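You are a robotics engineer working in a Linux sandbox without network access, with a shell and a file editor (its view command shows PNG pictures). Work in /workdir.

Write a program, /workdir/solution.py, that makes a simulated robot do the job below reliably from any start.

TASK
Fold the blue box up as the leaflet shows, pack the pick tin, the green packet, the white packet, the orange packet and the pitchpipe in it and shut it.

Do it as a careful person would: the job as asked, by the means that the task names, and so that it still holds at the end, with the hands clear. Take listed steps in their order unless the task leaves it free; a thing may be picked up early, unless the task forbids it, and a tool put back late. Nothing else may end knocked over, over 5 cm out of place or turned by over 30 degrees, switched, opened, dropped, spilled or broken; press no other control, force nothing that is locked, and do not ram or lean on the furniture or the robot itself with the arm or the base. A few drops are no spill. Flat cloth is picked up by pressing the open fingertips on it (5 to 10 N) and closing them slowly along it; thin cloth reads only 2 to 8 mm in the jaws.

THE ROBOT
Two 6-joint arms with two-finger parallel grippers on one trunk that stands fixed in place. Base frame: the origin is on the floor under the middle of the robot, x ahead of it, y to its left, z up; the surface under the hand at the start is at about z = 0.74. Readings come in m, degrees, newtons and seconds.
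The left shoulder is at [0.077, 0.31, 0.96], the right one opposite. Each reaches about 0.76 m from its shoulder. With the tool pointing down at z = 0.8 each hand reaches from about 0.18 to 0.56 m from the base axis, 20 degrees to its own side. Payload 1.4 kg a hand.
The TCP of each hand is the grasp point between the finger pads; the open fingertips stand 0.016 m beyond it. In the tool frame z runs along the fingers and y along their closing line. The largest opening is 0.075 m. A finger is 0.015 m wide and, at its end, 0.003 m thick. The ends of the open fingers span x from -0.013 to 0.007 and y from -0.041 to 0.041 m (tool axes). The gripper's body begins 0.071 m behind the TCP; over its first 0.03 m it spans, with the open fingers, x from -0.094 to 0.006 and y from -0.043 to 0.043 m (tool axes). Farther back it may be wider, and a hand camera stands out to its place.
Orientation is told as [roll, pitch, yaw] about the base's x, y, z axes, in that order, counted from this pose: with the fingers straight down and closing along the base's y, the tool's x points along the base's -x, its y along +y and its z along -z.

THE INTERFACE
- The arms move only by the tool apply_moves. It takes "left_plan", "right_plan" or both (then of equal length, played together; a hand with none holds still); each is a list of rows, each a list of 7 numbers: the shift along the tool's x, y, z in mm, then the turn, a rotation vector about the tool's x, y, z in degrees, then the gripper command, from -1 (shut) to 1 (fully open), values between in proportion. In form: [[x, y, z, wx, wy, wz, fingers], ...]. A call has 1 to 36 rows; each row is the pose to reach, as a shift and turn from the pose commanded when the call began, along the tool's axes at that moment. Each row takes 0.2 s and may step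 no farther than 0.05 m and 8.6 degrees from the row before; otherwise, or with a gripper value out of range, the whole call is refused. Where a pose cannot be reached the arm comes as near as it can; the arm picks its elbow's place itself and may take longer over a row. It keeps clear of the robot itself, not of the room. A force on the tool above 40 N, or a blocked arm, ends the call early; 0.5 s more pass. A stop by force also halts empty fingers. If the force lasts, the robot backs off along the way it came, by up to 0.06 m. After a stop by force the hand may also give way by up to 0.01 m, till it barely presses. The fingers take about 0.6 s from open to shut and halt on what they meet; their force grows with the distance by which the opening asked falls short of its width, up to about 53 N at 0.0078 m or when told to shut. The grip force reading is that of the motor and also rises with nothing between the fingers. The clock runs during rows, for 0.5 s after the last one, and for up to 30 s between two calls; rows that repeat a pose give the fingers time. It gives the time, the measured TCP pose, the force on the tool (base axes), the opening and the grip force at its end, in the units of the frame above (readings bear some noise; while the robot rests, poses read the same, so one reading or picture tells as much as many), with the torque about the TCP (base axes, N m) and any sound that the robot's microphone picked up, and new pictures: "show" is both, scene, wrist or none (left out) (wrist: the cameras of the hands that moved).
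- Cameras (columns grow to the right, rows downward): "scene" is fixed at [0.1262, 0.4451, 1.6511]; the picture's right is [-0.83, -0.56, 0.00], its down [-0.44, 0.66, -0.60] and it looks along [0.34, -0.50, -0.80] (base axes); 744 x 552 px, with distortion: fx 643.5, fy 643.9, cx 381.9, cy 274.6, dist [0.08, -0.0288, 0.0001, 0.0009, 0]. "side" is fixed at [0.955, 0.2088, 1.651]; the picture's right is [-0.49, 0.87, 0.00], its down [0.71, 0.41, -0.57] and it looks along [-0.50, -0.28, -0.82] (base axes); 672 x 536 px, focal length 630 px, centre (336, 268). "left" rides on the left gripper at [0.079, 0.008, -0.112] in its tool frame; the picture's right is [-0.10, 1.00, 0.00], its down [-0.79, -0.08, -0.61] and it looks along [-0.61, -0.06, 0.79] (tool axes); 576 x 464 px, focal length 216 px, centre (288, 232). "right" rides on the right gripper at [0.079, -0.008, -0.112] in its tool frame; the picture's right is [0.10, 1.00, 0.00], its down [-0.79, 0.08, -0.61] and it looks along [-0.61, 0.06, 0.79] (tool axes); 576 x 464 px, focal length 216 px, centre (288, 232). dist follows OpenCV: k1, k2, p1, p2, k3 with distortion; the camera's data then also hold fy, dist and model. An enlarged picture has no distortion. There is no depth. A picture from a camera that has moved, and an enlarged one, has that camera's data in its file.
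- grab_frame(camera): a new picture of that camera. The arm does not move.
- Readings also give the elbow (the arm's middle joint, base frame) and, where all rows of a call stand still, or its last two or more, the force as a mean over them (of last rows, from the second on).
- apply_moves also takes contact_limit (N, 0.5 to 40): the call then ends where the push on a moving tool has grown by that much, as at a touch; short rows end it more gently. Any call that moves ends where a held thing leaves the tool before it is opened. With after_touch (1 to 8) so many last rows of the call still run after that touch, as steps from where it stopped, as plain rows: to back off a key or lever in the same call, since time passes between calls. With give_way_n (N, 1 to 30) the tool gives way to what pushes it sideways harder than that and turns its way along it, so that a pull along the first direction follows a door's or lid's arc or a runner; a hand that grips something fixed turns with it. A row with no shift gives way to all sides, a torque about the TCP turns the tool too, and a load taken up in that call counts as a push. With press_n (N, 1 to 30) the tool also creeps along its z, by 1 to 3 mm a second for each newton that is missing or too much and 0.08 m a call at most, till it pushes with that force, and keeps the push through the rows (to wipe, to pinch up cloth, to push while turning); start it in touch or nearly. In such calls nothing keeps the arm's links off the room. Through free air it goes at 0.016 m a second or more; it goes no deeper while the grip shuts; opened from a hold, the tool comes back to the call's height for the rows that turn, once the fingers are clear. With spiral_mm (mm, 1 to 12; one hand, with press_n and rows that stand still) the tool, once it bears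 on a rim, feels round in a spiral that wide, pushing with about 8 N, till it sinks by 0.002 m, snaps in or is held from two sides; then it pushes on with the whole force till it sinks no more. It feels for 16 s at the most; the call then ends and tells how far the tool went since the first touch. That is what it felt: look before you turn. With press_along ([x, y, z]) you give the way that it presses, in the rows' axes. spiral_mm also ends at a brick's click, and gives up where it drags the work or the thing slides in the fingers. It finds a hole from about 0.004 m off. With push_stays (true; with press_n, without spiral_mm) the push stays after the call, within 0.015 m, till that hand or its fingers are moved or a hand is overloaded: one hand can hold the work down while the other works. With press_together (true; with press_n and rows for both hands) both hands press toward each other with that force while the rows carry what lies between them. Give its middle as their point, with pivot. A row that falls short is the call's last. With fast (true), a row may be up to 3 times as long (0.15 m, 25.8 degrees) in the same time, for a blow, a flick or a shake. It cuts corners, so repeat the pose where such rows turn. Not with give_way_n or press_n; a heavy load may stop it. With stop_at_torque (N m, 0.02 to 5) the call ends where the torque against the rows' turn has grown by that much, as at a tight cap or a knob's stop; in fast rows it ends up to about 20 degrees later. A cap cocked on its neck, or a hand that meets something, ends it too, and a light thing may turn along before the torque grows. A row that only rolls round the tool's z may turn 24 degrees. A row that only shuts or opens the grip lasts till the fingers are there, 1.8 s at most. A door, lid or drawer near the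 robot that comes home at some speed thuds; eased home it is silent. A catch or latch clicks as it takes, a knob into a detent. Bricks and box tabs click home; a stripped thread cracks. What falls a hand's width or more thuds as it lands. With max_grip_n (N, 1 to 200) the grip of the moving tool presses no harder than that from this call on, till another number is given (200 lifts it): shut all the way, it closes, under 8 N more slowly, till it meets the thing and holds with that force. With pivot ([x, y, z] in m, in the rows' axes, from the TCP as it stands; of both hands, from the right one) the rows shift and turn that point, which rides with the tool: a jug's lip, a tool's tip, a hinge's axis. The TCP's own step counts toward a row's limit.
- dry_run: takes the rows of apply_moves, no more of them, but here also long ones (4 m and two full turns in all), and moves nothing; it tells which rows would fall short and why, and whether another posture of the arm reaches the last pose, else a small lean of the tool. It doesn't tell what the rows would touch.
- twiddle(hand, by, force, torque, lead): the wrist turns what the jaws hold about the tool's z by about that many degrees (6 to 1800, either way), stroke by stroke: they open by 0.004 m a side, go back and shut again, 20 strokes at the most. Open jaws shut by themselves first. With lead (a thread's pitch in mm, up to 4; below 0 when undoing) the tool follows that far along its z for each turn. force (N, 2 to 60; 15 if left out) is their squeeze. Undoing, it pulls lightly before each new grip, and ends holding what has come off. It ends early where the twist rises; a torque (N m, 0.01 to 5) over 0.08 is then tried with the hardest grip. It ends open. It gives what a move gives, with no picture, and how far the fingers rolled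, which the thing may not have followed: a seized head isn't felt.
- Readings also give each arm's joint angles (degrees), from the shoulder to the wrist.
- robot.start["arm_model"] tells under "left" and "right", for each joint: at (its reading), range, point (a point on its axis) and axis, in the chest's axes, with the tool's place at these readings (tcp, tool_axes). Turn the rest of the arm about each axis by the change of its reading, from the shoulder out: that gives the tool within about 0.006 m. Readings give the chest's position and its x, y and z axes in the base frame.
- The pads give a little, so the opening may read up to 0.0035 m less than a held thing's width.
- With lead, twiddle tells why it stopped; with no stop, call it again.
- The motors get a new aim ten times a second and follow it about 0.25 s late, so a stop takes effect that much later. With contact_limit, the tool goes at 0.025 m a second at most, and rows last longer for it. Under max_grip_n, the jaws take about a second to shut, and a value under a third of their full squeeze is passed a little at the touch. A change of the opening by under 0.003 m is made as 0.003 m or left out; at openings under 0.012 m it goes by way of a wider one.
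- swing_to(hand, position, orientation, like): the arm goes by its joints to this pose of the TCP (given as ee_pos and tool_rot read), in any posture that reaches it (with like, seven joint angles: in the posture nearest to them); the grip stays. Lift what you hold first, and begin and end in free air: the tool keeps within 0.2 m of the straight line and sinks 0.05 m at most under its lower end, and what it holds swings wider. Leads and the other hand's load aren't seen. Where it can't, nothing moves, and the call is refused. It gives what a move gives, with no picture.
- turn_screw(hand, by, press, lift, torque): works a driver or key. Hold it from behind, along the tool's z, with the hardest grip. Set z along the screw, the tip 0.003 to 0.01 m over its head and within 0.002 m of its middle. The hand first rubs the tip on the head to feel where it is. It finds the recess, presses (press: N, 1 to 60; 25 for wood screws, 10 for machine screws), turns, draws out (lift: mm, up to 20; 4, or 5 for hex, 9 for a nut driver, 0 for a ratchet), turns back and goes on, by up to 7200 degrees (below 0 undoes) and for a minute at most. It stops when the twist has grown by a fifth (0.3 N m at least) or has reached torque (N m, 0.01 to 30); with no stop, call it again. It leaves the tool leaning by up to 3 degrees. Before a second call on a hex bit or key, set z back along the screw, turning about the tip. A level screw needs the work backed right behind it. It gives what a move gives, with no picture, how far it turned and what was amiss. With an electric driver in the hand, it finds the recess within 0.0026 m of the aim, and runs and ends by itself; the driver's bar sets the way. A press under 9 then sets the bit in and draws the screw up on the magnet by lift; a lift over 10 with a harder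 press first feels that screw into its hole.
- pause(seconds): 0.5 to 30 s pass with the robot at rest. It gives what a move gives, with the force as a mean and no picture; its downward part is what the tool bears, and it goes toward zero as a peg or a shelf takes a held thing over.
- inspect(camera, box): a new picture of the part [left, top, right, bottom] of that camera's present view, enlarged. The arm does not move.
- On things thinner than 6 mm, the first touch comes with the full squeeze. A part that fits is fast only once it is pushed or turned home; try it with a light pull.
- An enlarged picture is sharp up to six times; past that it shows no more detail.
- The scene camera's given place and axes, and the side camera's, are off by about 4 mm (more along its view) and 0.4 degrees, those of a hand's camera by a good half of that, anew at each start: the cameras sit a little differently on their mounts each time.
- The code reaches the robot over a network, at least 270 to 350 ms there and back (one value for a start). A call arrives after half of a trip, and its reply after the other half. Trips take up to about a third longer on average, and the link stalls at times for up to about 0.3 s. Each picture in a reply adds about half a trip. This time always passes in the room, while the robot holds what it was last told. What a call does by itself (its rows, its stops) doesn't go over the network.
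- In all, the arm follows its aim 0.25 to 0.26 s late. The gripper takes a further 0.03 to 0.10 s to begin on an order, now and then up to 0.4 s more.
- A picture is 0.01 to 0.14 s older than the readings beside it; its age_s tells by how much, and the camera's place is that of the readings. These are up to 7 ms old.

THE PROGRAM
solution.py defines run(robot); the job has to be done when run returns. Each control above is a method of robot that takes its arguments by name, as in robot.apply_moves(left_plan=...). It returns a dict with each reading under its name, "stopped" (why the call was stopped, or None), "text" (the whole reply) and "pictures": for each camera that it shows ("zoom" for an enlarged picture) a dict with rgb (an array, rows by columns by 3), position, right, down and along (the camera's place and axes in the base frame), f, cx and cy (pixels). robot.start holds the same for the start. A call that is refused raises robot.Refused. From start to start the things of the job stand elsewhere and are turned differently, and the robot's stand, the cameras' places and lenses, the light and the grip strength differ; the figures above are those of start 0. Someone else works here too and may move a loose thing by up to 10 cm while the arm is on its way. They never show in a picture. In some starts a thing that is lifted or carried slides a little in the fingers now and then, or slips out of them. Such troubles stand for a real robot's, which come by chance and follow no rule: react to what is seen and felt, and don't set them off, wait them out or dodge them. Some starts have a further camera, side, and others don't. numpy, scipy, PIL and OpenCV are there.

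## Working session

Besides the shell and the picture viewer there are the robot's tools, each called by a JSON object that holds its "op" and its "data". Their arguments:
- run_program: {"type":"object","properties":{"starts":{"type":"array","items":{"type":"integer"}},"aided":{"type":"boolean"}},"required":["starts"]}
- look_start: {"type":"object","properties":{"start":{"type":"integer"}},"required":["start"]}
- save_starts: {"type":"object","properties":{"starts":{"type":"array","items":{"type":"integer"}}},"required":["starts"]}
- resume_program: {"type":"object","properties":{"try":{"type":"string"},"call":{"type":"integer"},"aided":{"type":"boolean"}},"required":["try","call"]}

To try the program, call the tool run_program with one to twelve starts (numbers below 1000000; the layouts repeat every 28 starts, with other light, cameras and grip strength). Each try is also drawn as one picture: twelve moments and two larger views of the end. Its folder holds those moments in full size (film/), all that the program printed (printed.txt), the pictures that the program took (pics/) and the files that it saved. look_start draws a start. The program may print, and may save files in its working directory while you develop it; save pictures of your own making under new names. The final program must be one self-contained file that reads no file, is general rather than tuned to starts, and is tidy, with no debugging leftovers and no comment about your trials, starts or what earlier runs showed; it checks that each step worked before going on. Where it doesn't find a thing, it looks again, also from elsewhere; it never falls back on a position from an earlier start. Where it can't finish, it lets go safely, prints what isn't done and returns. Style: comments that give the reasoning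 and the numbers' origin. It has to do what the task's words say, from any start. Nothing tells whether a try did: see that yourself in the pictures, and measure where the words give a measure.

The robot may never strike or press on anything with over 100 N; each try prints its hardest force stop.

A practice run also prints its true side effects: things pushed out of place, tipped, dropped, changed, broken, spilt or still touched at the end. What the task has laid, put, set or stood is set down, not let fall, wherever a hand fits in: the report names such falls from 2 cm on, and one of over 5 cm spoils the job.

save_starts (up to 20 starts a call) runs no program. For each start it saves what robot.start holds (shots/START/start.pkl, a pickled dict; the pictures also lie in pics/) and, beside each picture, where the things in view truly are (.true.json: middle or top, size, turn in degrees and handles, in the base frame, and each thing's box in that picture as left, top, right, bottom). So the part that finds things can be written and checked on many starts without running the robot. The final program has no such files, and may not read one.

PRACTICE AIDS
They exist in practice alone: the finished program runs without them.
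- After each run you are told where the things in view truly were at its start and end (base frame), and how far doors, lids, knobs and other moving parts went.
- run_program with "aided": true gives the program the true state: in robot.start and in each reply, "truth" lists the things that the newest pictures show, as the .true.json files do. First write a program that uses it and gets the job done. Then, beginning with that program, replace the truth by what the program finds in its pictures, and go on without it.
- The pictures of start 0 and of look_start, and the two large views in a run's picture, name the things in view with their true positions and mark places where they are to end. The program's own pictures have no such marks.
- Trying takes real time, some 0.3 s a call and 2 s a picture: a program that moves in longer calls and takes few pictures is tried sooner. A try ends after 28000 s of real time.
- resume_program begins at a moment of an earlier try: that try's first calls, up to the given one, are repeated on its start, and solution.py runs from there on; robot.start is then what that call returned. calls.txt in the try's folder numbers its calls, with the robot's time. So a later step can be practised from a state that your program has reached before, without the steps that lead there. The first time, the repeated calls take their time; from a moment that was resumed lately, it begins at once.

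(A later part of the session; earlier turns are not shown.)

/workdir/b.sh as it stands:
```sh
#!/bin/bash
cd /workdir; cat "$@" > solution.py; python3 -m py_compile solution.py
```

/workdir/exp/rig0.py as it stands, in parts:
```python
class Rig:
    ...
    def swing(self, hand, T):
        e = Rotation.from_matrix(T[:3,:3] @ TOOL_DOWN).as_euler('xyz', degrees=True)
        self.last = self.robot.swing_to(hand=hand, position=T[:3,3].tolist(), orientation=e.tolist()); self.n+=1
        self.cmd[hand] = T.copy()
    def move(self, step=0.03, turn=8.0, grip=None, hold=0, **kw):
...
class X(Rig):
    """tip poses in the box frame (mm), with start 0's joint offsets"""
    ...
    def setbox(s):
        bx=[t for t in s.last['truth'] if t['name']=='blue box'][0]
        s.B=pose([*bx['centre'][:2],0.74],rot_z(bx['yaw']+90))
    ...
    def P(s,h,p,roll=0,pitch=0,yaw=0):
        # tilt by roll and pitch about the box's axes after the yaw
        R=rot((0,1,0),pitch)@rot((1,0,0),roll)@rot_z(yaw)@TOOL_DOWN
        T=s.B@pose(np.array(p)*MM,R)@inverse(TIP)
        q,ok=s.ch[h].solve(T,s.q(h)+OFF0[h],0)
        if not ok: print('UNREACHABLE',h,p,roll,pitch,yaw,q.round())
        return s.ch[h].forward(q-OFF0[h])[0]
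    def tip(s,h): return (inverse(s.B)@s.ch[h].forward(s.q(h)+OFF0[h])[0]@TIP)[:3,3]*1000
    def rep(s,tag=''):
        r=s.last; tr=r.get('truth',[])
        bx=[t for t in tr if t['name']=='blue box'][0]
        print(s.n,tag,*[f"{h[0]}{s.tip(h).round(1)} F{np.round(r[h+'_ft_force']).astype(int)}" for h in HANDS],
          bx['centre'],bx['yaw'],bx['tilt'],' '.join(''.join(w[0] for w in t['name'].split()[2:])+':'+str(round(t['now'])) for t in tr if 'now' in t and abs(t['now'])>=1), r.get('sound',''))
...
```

{"op": "resume_program", "data": {"try": "runs/009_start0", "call": 6, "aided": true}}

```text
start 0: the program ran to its end; ended at 53 s after 17 calls; force stops 0; side effects: spares box is still touched; picture: runs/023_start0/film.png
truly, at the start (base frame, m): blue box middle [0.43, -0.06, 0.741], turned -85.0 degrees; pick tin middle [0.619, 0.153, 0.748], turned -83.0 degrees; blue box inside top [0.432, -0.06, 0.743], turned -85.0 degrees; green packet middle [0.54, 0.152, 0.749], turned 97.0 degrees; white packet middle [0.37, 0.199, 0.748], turned 78.0 degrees; orange packet middle [0.446, -0.323, 0.75], turned 163.0 degrees; pitchpipe middle [0.589, -0.294, 0.748], turned -115.0 degrees; hand brush middle [0.405, 0.385, 0.889], turned -88.0 degrees; blue box right front ear middle [0.344, -0.178, 0.741], turned to -0.0 degrees (shut 90.0, open 0.0); blue box wall top middle [0.309, -0.071, 0.741], turned to -0.0 degrees (shut 90.0, open 0.0); blue box inner wall middle [0.282, -0.074, 0.741], turned to 0.0 degrees (shut 90.0, open 0.0); blue box front wall middle [0.336, -0.069, 0.741], turned to -0.0 degrees (shut 90.0, open 0.0); blue box right side middle [0.441, -0.169, 0.741], turned to 0.0 degrees (shut 90.0, open 0.0);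 sponge middle [0.402, 0.675, 0.866]; blue box left front ear middle [0.323, 0.041, 0.741], turned to -0.0 degrees (shut 90.0, open 0.0); blue box left side middle [0.42, 0.05, 0.741], turned to 0.0 degrees (shut 90.0, open 0.0)
truly, at the end (base frame, m): blue box middle [0.432, -0.068, 0.741], turned -83.0 degrees; pick tin middle [0.619, 0.153, 0.748], turned -83.0 degrees; blue box inside top [0.434, -0.067, 0.743], turned -83.0 degrees; green packet middle [0.54, 0.152, 0.749], turned 97.0 degrees; white packet middle [0.37, 0.199, 0.748], turned 78.0 degrees; orange packet middle [0.446, -0.323, 0.75], turned 163.0 degrees; pitchpipe middle [0.589, -0.294, 0.748], turned -115.0 degrees; blue box right side middle [0.445, -0.177, 0.742], turned to 0.0 degrees (shut 90.0, open 0.0); blue box left side middle [0.419, 0.042, 0.742], turned to 0.3 degrees (shut 90.0, open 0.0); blue box front wall middle [0.338, -0.079, 0.742], turned to 0.1 degrees (shut 90.0, open 0.0); blue box back wall middle [0.527, -0.056, 0.741], turned to 0.0 degrees (shut 90.0, open 0.0); blue box left front ear middle [0.323, 0.03, 0.742], turned to 0.2 degrees (shut 90.0, open 0.0); blue box wall top middle [0.311, -0.082, 0.742], turned to -0.0 degrees (shut 90.0, open 0.0); blue box right front ear middle [0.349, -0.188, 0.742], turned to 0.2 degrees (shut 90.0, open 0.0); blue box right back ear middle [0.539, -0.166, 0.742], turned to 0.2 degrees (shut 90.0, open 0.0); blue box left back ear middle [0.513, 0.053, 0.742], turned to 0.3 degrees (shut 90.0, open 0.0)
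truly, parts that move: blue box right front ear turns from 90 (shut) to 0 (open) degrees: -0 at the start, -0 to 0.2 on the way, 0.2 at the end; blue box wall top turns from 90 (shut) to 0 (open) degrees: -0 at the start, -0 to -0 on the way, -0 at the end; blue box inner wall turns from 90 (shut) to 0 (open) degrees: 0 at the start, 0 to 0 on the way, -0 at the end; blue box front wall turns from 90 (shut) to 0 (open) degrees: -0 at the start, -0 to 0.3 on the way, 0.1 at the end; blue box right side turns from 90 (shut) to 0 (open) degrees: 0 at the start, 0 to 0 on the way, 0 at the end; blue box left front ear turns from 90 (shut) to 0 (open) degrees: -0 at the start, -0 to 0.2 on the way, 0.2 at the end; blue box left side turns from 90 (shut) to 0 (open) degrees: 0 at the start, 0 to 1 on the way, 0.3 at the end; blue box back wall turns from 90 (shut) to 0 (open) degrees: -0 at the start, -0 to 0.1 on the way, 0 at the end
8 near l[-161.4  290.5  230.4] F[-1  0 -2] r[ -9.6 103.1  10.2] F[2 1 0] [0.43, -0.061, 0.741] -85.0 0  
9 down l[-161.4  290.5  230.4] F[-1 -1 -1] r[-10.8 103.    3.4] F[ 1 -3 10] [0.43, -0.061, 0.741] -85.0 0  
[0.41, -0.08, 0.0]
10 shut l[-161.3  290.8  230.7] F[0 1 0] r[ -9.9 105.8   3.2] F[-2 -2  9] [0.431, -0.062, 0.741] -84.0 0 ls:1 
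55.599999999999994 5.1 [-0.16, -0.08, 0.03]
11 9 l[-161.3  290.8  230.7] F[0 0 0] r[-10.8 103.1   6.4] F[ 4  2 16] [0.431, -0.064, 0.741] -84.0 0  
0.0459 0.1 [-0.43, -0.11, 0.08]
12 open l[-161.2  290.8  230.7] F[ 0  0 -1] r[-10.1 106.6  15.3] F[2 1 0] [0.431, -0.066, 0.742] -84.0 0  
13 near l[-156.6  298.6  230.8] F[-1 -1  0] r[-10.3 104.9   9.7] F[3 2 0] [0.431, -0.066, 0.742] -84.0 0  
14 down l[-156.6  298.6  230.8] F[-1  0  0] r[-10.6 105.    3.4] F[4 1 9] [0.431, -0.066, 0.742] -84.0 0  
[0.29, -0.09, -0.04]
15 shut l[-156.5  298.6  230.8] F[ 0  0 -1] r[-11.1 106.5   3. ] F[-2 -1  8] [0.431, -0.067, 0.741] -84.0 0  
56.7 5.0 [-0.16, -0.06, 0.03]
16 10 l[-156.5  298.7  230.8] F[ 0 -1  0] r[-13.3  92.6   3.8] F[-2 -5 15] [0.431, -0.063, 0.741] -84.0 0  
0.0127 0.2 [-0.13, -0.09, -0.09]
17 25 l[-156.5  298.6  230.8] F[ 0 -1  0] r[-13.5  89.    3.7] F[ 5 -1  8] [0.43, -0.059, 0.741] -84.0 0  
0.0 40.6 [-0.05, -0.06, -0.03]
18 40 l[-156.5  298.6  230.8] F[ 1 -1  0] r[-12.3  86.1   4.3] F[0 1 5] [0.43, -0.059, 0.741] -84.0 0  
0.0 41.2 [0.0, 0.03, -0.05]
19 open l[-156.5  298.7  230.8] F[ 0 -1 -1] r[-10.4 101.5  30. ] F[ 1  1 -2] [0.432, -0.068, 0.741] -83.0 0  
20 off l[-156.5  298.7  230.8] F[ 0 -1  1] r[-0.7  0.7 39.5] F[ 0  0 -2] [0.432, -0.068, 0.742] -83.0 0  
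22 hold l[-152.1  303.5  230.8] F[-1  0  0] r[ -1.3 -21.4   1.5] F[-3 -1 13] [0.432, -0.068, 0.741] -83.0 0  
STOP stopped in row 12 (left hand): the arm was blocked; the commanded pose is now the measured one []
23 ready l[-20.4 162.3  46.7] F[ 1 -2 -2] r[ -1.2 -18.8   4.1] F[ 0 -1  1] [0.432, -0.068, 0.741] -83.0 0
```

```bash
cd /workdir; cat > exp/e5.py <<'E'
import time
def run(robot):
    t0=time.time()
    g=X(robot); P=g.P; g.n=6
    g.cmd={'left':P('left',[0,145,12],-25),'right':P('right',[0,-30,12],25)}
    g.move(left=[P('left',[-90,190,90],-25),P('left',[-160,290,230],-10)],right=[P('right',[0,-30,40],15),P('right',[0,-30,40],0)],grip={'right':0.92}); 
    def trial(s,grip,p0,p1,bias,top):
        name=('left' if s>0 else 'right')+' side'
        def L(roll,z=3,f=0,w=72,b=66): return P('right',[-20,s*b,z],s*roll,F=(0,0,-f),at=(0,-s*w/2,0))
        g.setbox()
        g.move(right=[L(0,25),L(bias,10)],grip={'right':0.92})
        g.move(right=[L(bias,4),L(bias,4,p0)],step=0.008); o=f"{name} g{grip} p{p0},{p1} bias{bias}: down z{g.tip('right')[2]:.1f} F{g.last['right_ft_force'][2]} T{g.last['right_torque'][0]}"
        r=g.move(grip={'right':-1},hold=2,max_grip_n=grip); w=r['right_grip_width']*1000
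        o+=f" | shut w{w:.1f} g{r['right_gripper_force']} z{g.tip('right')[2]:.1f} F{r['right_ft_force'][2]} T{r['right_torque'][0]} {g.ang(name)}"
        b=66+(72-w)/2
        if w>40:
          for ang in top:
            r=g.move(right=L(ang,3,p1,w,b),turn=8)
            o+=f" | {ang}: w{r['right_grip_width']*1000:.1f} g{r['right_gripper_force']} F{r['right_ft_force'][2]} T{r['right_torque'][0]} ={g.ang(name)}"
            if r['right_grip_width']<0.04: break
        else: ang=0
        g.move(right=L(ang,12,0,w,b),grip={'right':0.92},hold=2); print(o,'rest',g.ang(name))
        g.move(right=L(0,45))
        return g.ang(name) or 0
    for s,pars in ((1,((15,12,22,-5),(25,15,25,-5),(8,15,18,-6))),(-1,((25,15,25,-5),(15,12,22,-5),(8,15,18,-6)))):
        for p in pars:
            if trial(s,*p,(15,30))>15: break
    print(time.time()-t0)
E
./b.sh src/10_geom.py exp/rig0.py exp/e5.py
```

```text
(no output)
```

{"op": "resume_program", "data": {"try": "runs/009_start0", "call": 6, "aided": true}}

```text
start 0: the program ran to its end; ended at 90 s after 34 calls; force stops 0; side effects: none; picture: runs/024_start0/film.png
truly, at the start (base frame, m): blue box middle [0.43, -0.06, 0.741], turned -85.0 degrees; pick tin middle [0.619, 0.153, 0.748], turned -83.0 degrees; blue box inside top [0.432, -0.06, 0.743], turned -85.0 degrees; green packet middle [0.54, 0.152, 0.749], turned 97.0 degrees; white packet middle [0.37, 0.199, 0.748], turned 78.0 degrees; orange packet middle [0.446, -0.323, 0.75], turned 163.0 degrees; pitchpipe middle [0.589, -0.294, 0.748], turned -115.0 degrees; hand brush middle [0.405, 0.385, 0.889], turned -88.0 degrees; blue box right front ear middle [0.344, -0.178, 0.741], turned to -0.0 degrees (shut 90.0, open 0.0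); blue box wall top middle [0.309, -0.071, 0.741], turned to -0.0 degrees (shut 90.0, open 0.0); blue box inner wall middle [0.282, -0.074, 0.741], turned to 0.0 degrees (shut 90.0, open 0.0); blue box front wall middle [0.336, -0.069, 0.741], turned to -0.0 degrees (shut 90.0, open 0.0); blue box right side middle [0.441, -0.169, 0.741], turned to 0.0 degrees (shut 90.0, open 0.0); sponge middle [0.402, 0.675, 0.866]; blue box left front ear middle [0.323, 0.041, 0.741], turned to -0.0 degrees (shut 90.0, open 0.0); blue box left side middle [0.42, 0.05, 0.741], turned to 0.0 degrees (shut 90.0, open 0.0)
truly, at the end (base frame, m): blue box middle [0.433, -0.086, 0.742], turned -85.0 degrees; pick tin middle [0.619, 0.153, 0.748], turned -83.0 degrees; blue box inside top [0.434, -0.086, 0.743], turned -85.0 degrees; green packet middle [0.54, 0.152, 0.749], turned 97.0 degrees; white packet middle [0.37, 0.199, 0.748], turned 78.0 degrees; orange packet middle [0.446, -0.323, 0.75], turned 163.0 degrees; pitchpipe middle [0.589, -0.294, 0.748], turned -115.0 degrees; blue box right side middle [0.443, -0.195, 0.749], turned to 19.5 degrees (shut 90.0, open 0.0); blue box right front ear middle [0.346, -0.203, 0.75], turned to 0.4 degrees (shut 90.0, open 0.0); blue box right back ear middle [0.537, -0.185, 0.749], turned to 0.3 degrees (shut 90.0, open 0.0); blue box front wall middle [0.338, -0.095, 0.742], turned to 0.3 degrees (shut 90.0, open 0.0); blue box wall top middle [0.311, -0.098, 0.742], turned to 0.0 degrees (shut 90.0, open 0.0); blue box back wall middle [0.527, -0.077, 0.742], turned to -0.0 degrees (shut 90.0, open 0.0); blue box inner wall middle [0.285, -0.1, 0.742], turned to 0.0 degrees (shut 90.0, open 0.0); blue box right lid wing middle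 [0.629, -0.168, 0.742], turned to 0.1 degrees (shut 90.0, open 0.0); blue box left side middle [0.422, 0.022, 0.749], turned to 17.9 degrees (shut 90.0, open 0.0)
truly, parts that move: blue box right front ear turns from 90 (shut) to 0 (open) degrees: -0 at the start, -0 to 0.4 on the way, 0.4 at the end; blue box wall top turns from 90 (shut) to 0 (open) degrees: -0 at the start, -0 to -0 on the way, 0 at the end; blue box inner wall turns from 90 (shut) to 0 (open) degrees: 0 at the start, 0 to 0 on the way, 0 at the end; blue box front wall turns from 90 (shut) to 0 (open) degrees: -0 at the start, -0 to 0.5 on the way, 0.3 at the end; blue box right side turns from 90 (shut) to 0 (open) degrees: 0 at the start, 0 to 46.4 on the way, 19.5 at the end; blue box left front ear turns from 90 (shut) to 0 (open) degrees: -0 at the start, -0 to -0 on the way, -0 at the end; blue box left side turns from 90 (shut) to 0 (open) degrees: 0 at the start, 0 to 45.3 on the way, 17.9 at the end; blue box back wall turns from 90 (shut) to 0 (open) degrees: -0 at the start, -0 to 0.1 on the way, -0 at the end
left side g15 p12,22 bias-5: down z3.2 F14.6 T0.52 | shut w51.6 g9.0 z2.0 F14.3 T-0.1 0.1 | 15: w50.5 g11.3 F21.9 T-0.62 =21.7 | 30: w6.2 g0.0 F9.7 T0.24 =11.3 rest 10.7
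left side g25 p15,25 bias-5: down z2.7 F18.8 T0.61 | shut w38.9 g23.2 z2.9 F18.8 T-0.52 15.2 rest 10.5
left side g8 p15,18 bias-6: down z2.8 F19.5 T0.68 | shut w48.3 g5.7 z1.0 F17.7 T0.0 10.6 | 15: w43.2 g16.4 F17.9 T-0.4 =30.4 | 30: w43.2 g10.7 F16.0 T-0.4 =45.3 rest 17.9
right side g25 p15,25 bias-5: down z0.8 F17.0 T-0.57 | shut w43.5 g20.3 z0.2 F16.8 T0.34 0.8 | 15: w43.2 g25.8 F23.3 T0.51 =20.4 | 30: w42.4 g21.2 F20.6 T0.43 =35.2 rest 10.7
right side g15 p12,22 bias-5: down z1.2 F14.5 T-0.52 | shut w44.3 g12.6 z0.3 F13.3 T0.2 11.8 | 15: w43.7 g10.1 F20.7 T0.56 =31.3 | 30: w42.9 g12.5 F19.0 T0.44 =46.4 rest 19.5
122.69108653068542
```

```bash
cd /workdir; tail -1 runs/024_start0/calls.txt; cat >> exp/rig0.py <<'E'
def wait(g,t,tag='wait'):
    g.last=g.robot.pause(seconds=t); g.n+=1; g.rep(tag)
X.wait=wait
E
cat > exp/e5.py <<'E'
import time
def run(robot):
    t0=time.time()
    g=X(robot); P=g.P; g.n=40
    g.swing('right',P('right',[-10,-150,70],25))
    g.swing('left',P('left',[-110,150,150],-20))
    g.move(left=[P('left',[-10,20,60],-25),P('left',[-10,20,12],-25)],right=[P('right',[-10,-150,40],45),P('right',[-10,-150,6],45)],grip={'left':-1,'right':-1},max_grip_n=200)
    g.move(left=[P('left',[-10,20,3],-25),P('left',[-10,20,3],-25,F=(0,0,-14))],step=0.008); g.rep('hold')
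    def arc(t,r=36,off=5):
        c,s=math.cos(math.radians(t)),math.sin(math.radians(t))
        return P('right',[-10,-(86.5+r*c+off*s),max(4,1.5+r*s-off*c)],45-min(t,90)*0.1)
    now=-5
    for t in (70,100,130,160):
        g.move(right=[arc(u) for u in np.arange(now+15,t+1,15)]); g.rep(t)
        if t==130: g.wait(5)
        back=max(t-90,10)
        g.move(right=[arc(u) for u in np.arange(t-15,back-1,-15)]); g.rep('back %d'%back); now=back
        g.wait(2)
    g.move(right=P('right',[-10,-150,70],25)); g.rep('away')
    g.wait(8)
    print(time.time()-t0)
E
./b.sh src/10_geom.py exp/rig0.py exp/e5.py
```

```text
40 89.9 s apply_moves
```

{"op": "resume_program", "data": {"try": "runs/024_start0", "call": 40, "aided": true}}

```text
start 0: the program ran to its end; ended at 143 s after 19 calls; force stops 0; side effects: spares box is still touched; picture: runs/025_start0/film.png
truly, at the start (base frame, m): blue box middle [0.43, -0.06, 0.741], turned -85.0 degrees; pick tin middle [0.619, 0.153, 0.748], turned -83.0 degrees; blue box inside top [0.432, -0.06, 0.743], turned -85.0 degrees; green packet middle [0.54, 0.152, 0.749], turned 97.0 degrees; white packet middle [0.37, 0.199, 0.748], turned 78.0 degrees; orange packet middle [0.446, -0.323, 0.75], turned 163.0 degrees; pitchpipe middle [0.589, -0.294, 0.748], turned -115.0 degrees; hand brush middle [0.405, 0.385, 0.889], turned -88.0 degrees; blue box right front ear middle [0.344, -0.178, 0.741], turned to -0.0 degrees (shut 90.0, open 0.0); blue box wall top middle [0.309, -0.071, 0.741], turned to -0.0 degrees (shut 90.0, open 0.0); blue box inner wall middle [0.282, -0.074, 0.741], turned to 0.0 degrees (shut 90.0, open 0.0); blue box front wall middle [0.336, -0.069, 0.741], turned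 to -0.0 degrees (shut 90.0, open 0.0); blue box right side middle [0.441, -0.169, 0.741], turned to 0.0 degrees (shut 90.0, open 0.0); sponge middle [0.402, 0.675, 0.866]; blue box left front ear middle [0.323, 0.041, 0.741], turned to -0.0 degrees (shut 90.0, open 0.0); blue box left side middle [0.42, 0.05, 0.741], turned to 0.0 degrees (shut 90.0, open 0.0)
truly, at the end (base frame, m): blue box middle [0.433, -0.086, 0.741], turned -85.0 degrees; pick tin middle [0.619, 0.153, 0.748], turned -83.0 degrees; blue box inside top [0.434, -0.086, 0.743], turned -85.0 degrees; green packet middle [0.54, 0.152, 0.749], turned 97.0 degrees; white packet middle [0.37, 0.199, 0.748], turned 78.0 degrees; orange packet middle [0.446, -0.323, 0.75], turned 163.0 degrees; pitchpipe middle [0.589, -0.294, 0.748], turned -115.0 degrees; blue box left side middle [0.422, 0.022, 0.749], turned to 17.9 degrees (shut 90.0, open 0.0); blue box right side middle [0.441, -0.18, 0.764], turned to 71.8 degrees (shut 90.0, open 0.0); blue box front wall middle [0.338, -0.095, 0.742], turned to 0.0 degrees (shut 90.0, open 0.0); blue box back wall middle [0.527, -0.077, 0.741], turned to 0.1 degrees (shut 90.0, open 0.0); blue box left front ear middle [0.325, 0.013, 0.749], turned to -0.1 degrees (shut 90.0, open 0.0); blue box right front ear middle [0.345, -0.189, 0.764], turned to -0.6 degrees (shut 90.0, open 0.0); blue box wall top middle [0.311, -0.098, 0.742], turned to 0.0 degrees (shut 90.0, open 0.0); blue box left back ear middle [0.517, 0.031, 0.749], turned to 0.0 degrees (shut 90.0, open 0.0); blue box right back ear middle [0.536, -0.171, 0.764], turned to -0.6 degrees (shut 90.0, open 0.0)
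truly, parts that move: blue box right front ear turns from 90 (shut) to 0 (open) degrees: -0 at the start, -5 to 0.4 on the way, -0.6 at the end; blue box wall top turns from 90 (shut) to 0 (open) degrees: -0 at the start, -0 to -0 on the way, 0 at the end; blue box inner wall turns from 90 (shut) to 0 (open) degrees: 0 at the start, 0 to 0 on the way, 0 at the end; blue box front wall turns from 90 (shut) to 0 (open) degrees: -0 at the start, -0 to 0.5 on the way, 0 at the end; blue box right side turns from 90 (shut) to 0 (open) degrees: 0 at the start, 0 to 137.7 on the way, 71.8 at the end; blue box left front ear turns from 90 (shut) to 0 (open) degrees: -0 at the start, -0.1 to -0 on the way, -0.1 at the end; blue box left side turns from 90 (shut) to 0 (open) degrees: 0 at the start, 0 to 45.3 on the way, 17.9 at the end; blue box back wall turns from 90 (shut) to 0 (open) degrees: -0 at the start, -0 to 0.1 on the way, 0.1 at the end
44 hold l[-10.2  22.8   0.3] F[ 2  0 16] r[ -10.6 -149.8    6.7] F[-3  1  2] [0.433, -0.086, 0.741] -85.0 0 rs:20 ls:18 
45 70 l[-10.3  22.8   0.3] F[ 1  1 17] r[  -9.7 -111.7   26.7] F[ 5 -5 -4] [0.433, -0.086, 0.741] -85.0 0 rs:52 ls:18 
46 back 10 l[-10.3  22.7   0.3] F[ 1  3 15] r[ -10.5 -122.8    3.6] F[-5  2  1] [0.433, -0.086, 0.741] -85.0 0 rs:24 ls:18 
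47 wait l[-10.2  22.6   0.3] F[ 1  1 16] r[ -10.4 -122.8    3.6] F[-3  0  1] [0.433, -0.086, 0.741] -85.0 0 rs:24 ls:18 
48 100 l[-10.2  22.6   0.3] F[ 0  1 14] r[ -9.7 -95.9  31.8] F[ 3 -6 -1] [0.433, -0.086, 0.741] -85.0 0 rs:74 ls:18 
49 back 10 l[-10.4  22.6   0.4] F[ 0  1 16] r[ -10.  -123.     4.3] F[-2  1  2] [0.433, -0.086, 0.741] -85.0 0 rs:36 ls:18 
50 wait l[-10.3  22.6   0.4] F[-1  2 15] r[ -10.1 -123.1    4.3] F[-1  1  1] [0.433, -0.086, 0.741] -85.0 0 rs:36 ls:18 
51 130 l[-10.3  22.6   0.4] F[ 0  2 14] r[-10.1 -76.6  28.3] F[ 3 -6  1] [0.433, -0.086, 0.741] -85.0 0 rs:111 ls:18 
52 wait l[-10.3  22.6   0.4] F[ 0  2 15] r[-10.4 -76.2  28.1] F[ 1 -4  2] [0.433, -0.086, 0.741] -85.0 0 rs:112 ls:18 
53 back 40 l[-10.4  22.5   0.4] F[ 0  2 15] r[  -8.8 -118.1   20.6] F[-5  0  2] [0.433, -0.086, 0.741] -85.0 0 rs:64 ls:18 
54 wait l[-10.3  22.5   0.4] F[ 0  2 15] r[  -8.7 -118.1   20.6] F[-4  2  2] [0.433, -0.086, 0.741] -85.0 0 rs:64 ls:18 
55 160 l[-10.3  22.6   0.4] F[ 0  1 15] r[-10.3 -61.8  22.9] F[ 1 -6  9] [0.433, -0.086, 0.741] -85.0 0 rs:138 ls:18 rfe:-5 rbe:-5 
56 back 70 l[-10.4  22.5   0.4] F[-1  2 16] r[ -10.1 -103.4   32.7] F[-4  1  2] [0.433, -0.086, 0.741] -85.0 0 rs:72 ls:18 
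57 wait l[-10.4  22.5   0.4] F[ 0  2 15] r[  -9.8 -103.5   32.7] F[-3  1  1] [0.433, -0.086, 0.741] -85.0 0 rs:72 ls:18 
58 away l[-10.3  22.5   0.4] F[-1  1 15] r[ -10.8 -147.6   68.7] F[ 6  0 -1] [0.433, -0.086, 0.741] -85.0 0 ls:18 rs:72 
59 wait l[-10.3  22.4   0.4] F[ 0  2 15] r[ -10.6 -147.6   69.1] F[ 0  0 -1] [0.433, -0.086, 0.741] -85.0 0 ls:18 rs:72 
82.84046053886414
```

```bash
cd /workdir
cat > exp/e5.py <<'E'
import time
def run(robot):
    t0=time.time()
    g=X(robot); P=g.P; g.n=47
    def arc(t,r=36,off=5,tilt=None):
        c,s=math.cos(math.radians(t)),math.sin(math.radians(t))
        return P('right',[-10,-(86.5+r*c+off*s),max(4,1.5+r*s-off*c)],45-min(t,90)*0.1-max(0,t-110)*0.4)
    g.grip={'left':-1,'right':-1}
    g.cmd={'left':P('left',[-10,20,3],-25,F=(0,0,-14)),'right':arc(10)}
    now=10
    for t,hold in ((115,0),(115,0),(115,3),(115,10),(115,25),(175,0),(195,3)):
        g.move(right=[arc(u) for u in np.arange(now+15,t+1,15)]); g.rep(t)
        if hold: g.wait(hold,'held %d'%hold)
        back=max(t-120,25)
        g.move(right=[arc(u,36 if u>120 else 40) for u in np.arange(t-15,back-1,-15)]); g.rep('back %d'%back); now=back
    g.move(right=P('right',[-10,-150,70],25)); g.rep('away')
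    print(time.time()-t0)
E
./b.sh src/10_geom.py exp/rig0.py exp/e5.py
```

```text
(no output)
```

{"op": "resume_program", "data": {"try": "runs/025_start0", "call": 47, "aided": true}}

```text
start 0: the program ran to its end; ended at 183 s after 19 calls; force stops 0; side effects: spares box is still touched; picture: runs/026_start0/film.png
truly, at the start (base frame, m): blue box middle [0.43, -0.06, 0.741], turned -85.0 degrees; pick tin middle [0.619, 0.153, 0.748], turned -83.0 degrees; blue box inside top [0.432, -0.06, 0.743], turned -85.0 degrees; green packet middle [0.54, 0.152, 0.749], turned 97.0 degrees; white packet middle [0.37, 0.199, 0.748], turned 78.0 degrees; orange packet middle [0.446, -0.323, 0.75], turned 163.0 degrees; pitchpipe middle [0.589, -0.294, 0.748], turned -115.0 degrees; hand brush middle [0.405, 0.385, 0.889], turned -88.0 degrees; blue box right front ear middle [0.344, -0.178, 0.741], turned to -0.0 degrees (shut 90.0, open 0.0); blue box wall top middle [0.309, -0.071, 0.741], turned to -0.0 degrees (shut 90.0, open 0.0); blue box inner wall middle [0.282, -0.074, 0.741], turned to 0.0 degrees (shut 90.0, open 0.0); blue box front wall middle [0.336, -0.069, 0.741], turned to -0.0 degrees (shut 90.0, open 0.0); blue box right side middle [0.441, -0.169, 0.741], turned to 0.0 degrees (shut 90.0, open 0.0); sponge middle [0.402, 0.675, 0.866]; blue box left front ear middle [0.323, 0.041, 0.741], turned to -0.0 degrees (shut 90.0, open 0.0); blue box left side middle [0.42, 0.05, 0.741], turned to 0.0 degrees (shut 90.0, open 0.0)
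truly, at the end (base frame, m): blue box middle [0.433, -0.086, 0.741], turned -85.0 degrees; pick tin middle [0.619, 0.153, 0.748], turned -83.0 degrees; blue box inside top [0.434, -0.086, 0.743], turned -85.0 degrees; green packet middle [0.54, 0.152, 0.749], turned 97.0 degrees; white packet middle [0.37, 0.199, 0.748], turned 78.0 degrees; orange packet middle [0.446, -0.323, 0.75], turned 163.0 degrees; pitchpipe middle [0.589, -0.294, 0.748], turned -115.0 degrees; blue box left side middle [0.422, 0.022, 0.749], turned to 17.9 degrees (shut 90.0, open 0.0); blue box right side middle [0.441, -0.172, 0.765], turned to 91.8 degrees (shut 90.0, open 0.0); blue box front wall middle [0.338, -0.095, 0.742], turned to 0.0 degrees (shut 90.0, open 0.0); blue box right front ear middle [0.352, -0.199, 0.766], turned to -39.1 degrees (shut 90.0, open 0.0); blue box back wall middle [0.527, -0.077, 0.741], turned to 0.1 degrees (shut 90.0, open 0.0); blue box left front ear middle [0.325, 0.013, 0.749], turned to -0.1 degrees (shut 90.0, open 0.0); blue box wall top middle [0.311, -0.098, 0.742], turned to 0.0 degrees (shut 90.0, open 0.0); blue box right back ear middle [0.531, -0.18, 0.765], turned to -39.2 degrees (shut 90.0, open 0.0); blue box left back ear middle [0.517, 0.031, 0.749], turned to 0.0 degrees (shut 90.0, open 0.0)
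truly, parts that move: blue box right front ear turns from 90 (shut) to 0 (open) degrees: -0 at the start, -74.3 to 0.4 on the way, -39.1 at the end; blue box wall top turns from 90 (shut) to 0 (open) degrees: -0 at the start, -0 to -0 on the way, 0 at the end; blue box inner wall turns from 90 (shut) to 0 (open) degrees: 0 at the start, 0 to 0 on the way, 0 at the end; blue box front wall turns from 90 (shut) to 0 (open) degrees: -0 at the start, -0 to 0.3 on the way, 0 at the end; blue box right side turns from 90 (shut) to 0 (open) degrees: 0 at the start, 0 to 159.6 on the way, 91.8 at the end; blue box left front ear turns from 90 (shut) to 0 (open) degrees: -0 at the start, -0.1 to -0 on the way, -0.1 at the end; blue box left side turns from 90 (shut) to 0 (open) degrees: 0 at the start, 0 to 17.9 on the way, 17.9 at the end; blue box right back ear turns from 90 (shut) to 0 (open) degrees: 0.3 at the start, -74.3 to 0.3 on the way, -39.2 at the end
48 115 l[-10.3  23.    0.1] F[-1  2 14] r[ -9.8 -85.7  31.4] F[ 6 -5  0] [0.433, -0.086, 0.741] -85.0 0 rs:93 ls:18 
49 back 25 l[-10.3  22.9   0.2] F[ 0  2 15] r[  -9.5 -124.7   14.2] F[-2  1  2] [0.433, -0.086, 0.741] -85.0 0 rs:46 ls:18 
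50 115 l[-10.2  22.9   0.2] F[ 0  2 15] r[-10.4 -83.3  33.2] F[ 4 -5  0] [0.433, -0.086, 0.741] -85.0 0 rs:97 ls:18 
51 back 25 l[-10.2  22.8   0.2] F[ 0  2 15] r[ -10.3 -125.1   14.1] F[-5  2  3] [0.433, -0.086, 0.741] -85.0 0 rs:49 ls:18 
52 115 l[-10.3  22.9   0.2] F[ 0  2 15] r[ -9.6 -82.6  34.1] F[ 4 -3  0] [0.433, -0.086, 0.741] -85.0 0 rs:99 ls:18 
53 held 3 l[-10.3  22.9   0.2] F[ 0  2 16] r[ -9.7 -82.5  34. ] F[ 4 -4  0] [0.433, -0.086, 0.741] -85.0 0 rs:99 ls:18 
54 back 25 l[-10.3  22.8   0.2] F[-1  3 15] r[ -10.8 -124.6   14.1] F[-6  2  2] [0.433, -0.086, 0.741] -85.0 0 rs:56 ls:18 
55 115 l[-10.3  22.9   0.2] F[ 0  1 14] r[-11.1 -82.2  32.5] F[ 0 -2 -1] [0.433, -0.086, 0.741] -85.0 0 rs:100 ls:18 
56 held 10 l[-10.2  22.9   0.2] F[-1  2 16] r[-11.1 -82.2  32.6] F[ 1 -3 -1] [0.433, -0.086, 0.741] -85.0 0 rs:100 ls:18 
57 back 25 l[-10.2  22.8   0.2] F[-2  3 15] r[ -10.6 -125.2   14.2] F[-3  2  1] [0.433, -0.086, 0.741] -85.0 0 rs:58 ls:18 
58 115 l[-10.2  22.8   0.2] F[-1  2 16] r[-10.3 -81.8  33.9] F[ 6 -4 -1] [0.433, -0.086, 0.741] -85.0 0 rs:100 ls:18 
59 held 25 l[-10.2  22.9   0.2] F[-1  3 15] r[-10.4 -81.9  33.8] F[ 1 -3  0] [0.433, -0.086, 0.741] -85.0 0 rs:100 ls:18 
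60 back 25 l[-10.2  22.8   0.2] F[ 0  2 15] r[ -10.4 -125.4   14.3] F[-2  0  2] [0.433, -0.086, 0.741] -85.0 0 rs:58 ls:18 
61 175 l[-10.1  22.8   0.1] F[ 1  2 15] r[-12.1 -59.9  19.6] F[ 4 -5 19] [0.433, -0.086, 0.741] -85.0 0 rs:144 ls:18 rfe:-17 rbe:-17 
62 back 55 l[-10.2  22.8   0.2] F[ 0  3 15] r[  -9.7 -113.4   31.3] F[-5  1  2] [0.433, -0.086, 0.741] -85.0 0 rs:75 ls:18 rfe:-8 rbe:-8 
63 195 l[-10.1  22.8   0.1] F[ 0  1 13] r[-11.6 -57.6  18.1] F[ 2 -3 25] [0.433, -0.086, 0.741] -85.0 0 rs:148 ls:18 rfe:-29 rbe:-29 
64 held 3 l[-10.2  22.8   0.1] F[ 0  2 15] r[-10.8 -54.7  12.7] F[ 2 -3 15] [0.433, -0.086, 0.741] -85.0 0 rs:160 rfe:-74 ls:18 rbe:-74 
65 back 75 l[-10.3  22.8   0.2] F[ 0  3 16] r[  -9.2 -102.3   38.6] F[-3  1  1] [0.433, -0.086, 0.741] -85.0 0 rs:92 ls:18 rfe:-39 rbe:-39 
66 away l[-10.3  22.7   0.2] F[-2  3 16] r[ -10.6 -149.    69.6] F[-3  2  0] [0.433, -0.086, 0.741] -85.0 0 ls:18 rs:92 rfe:-39 rbe:-39 
109.19681596755981
```

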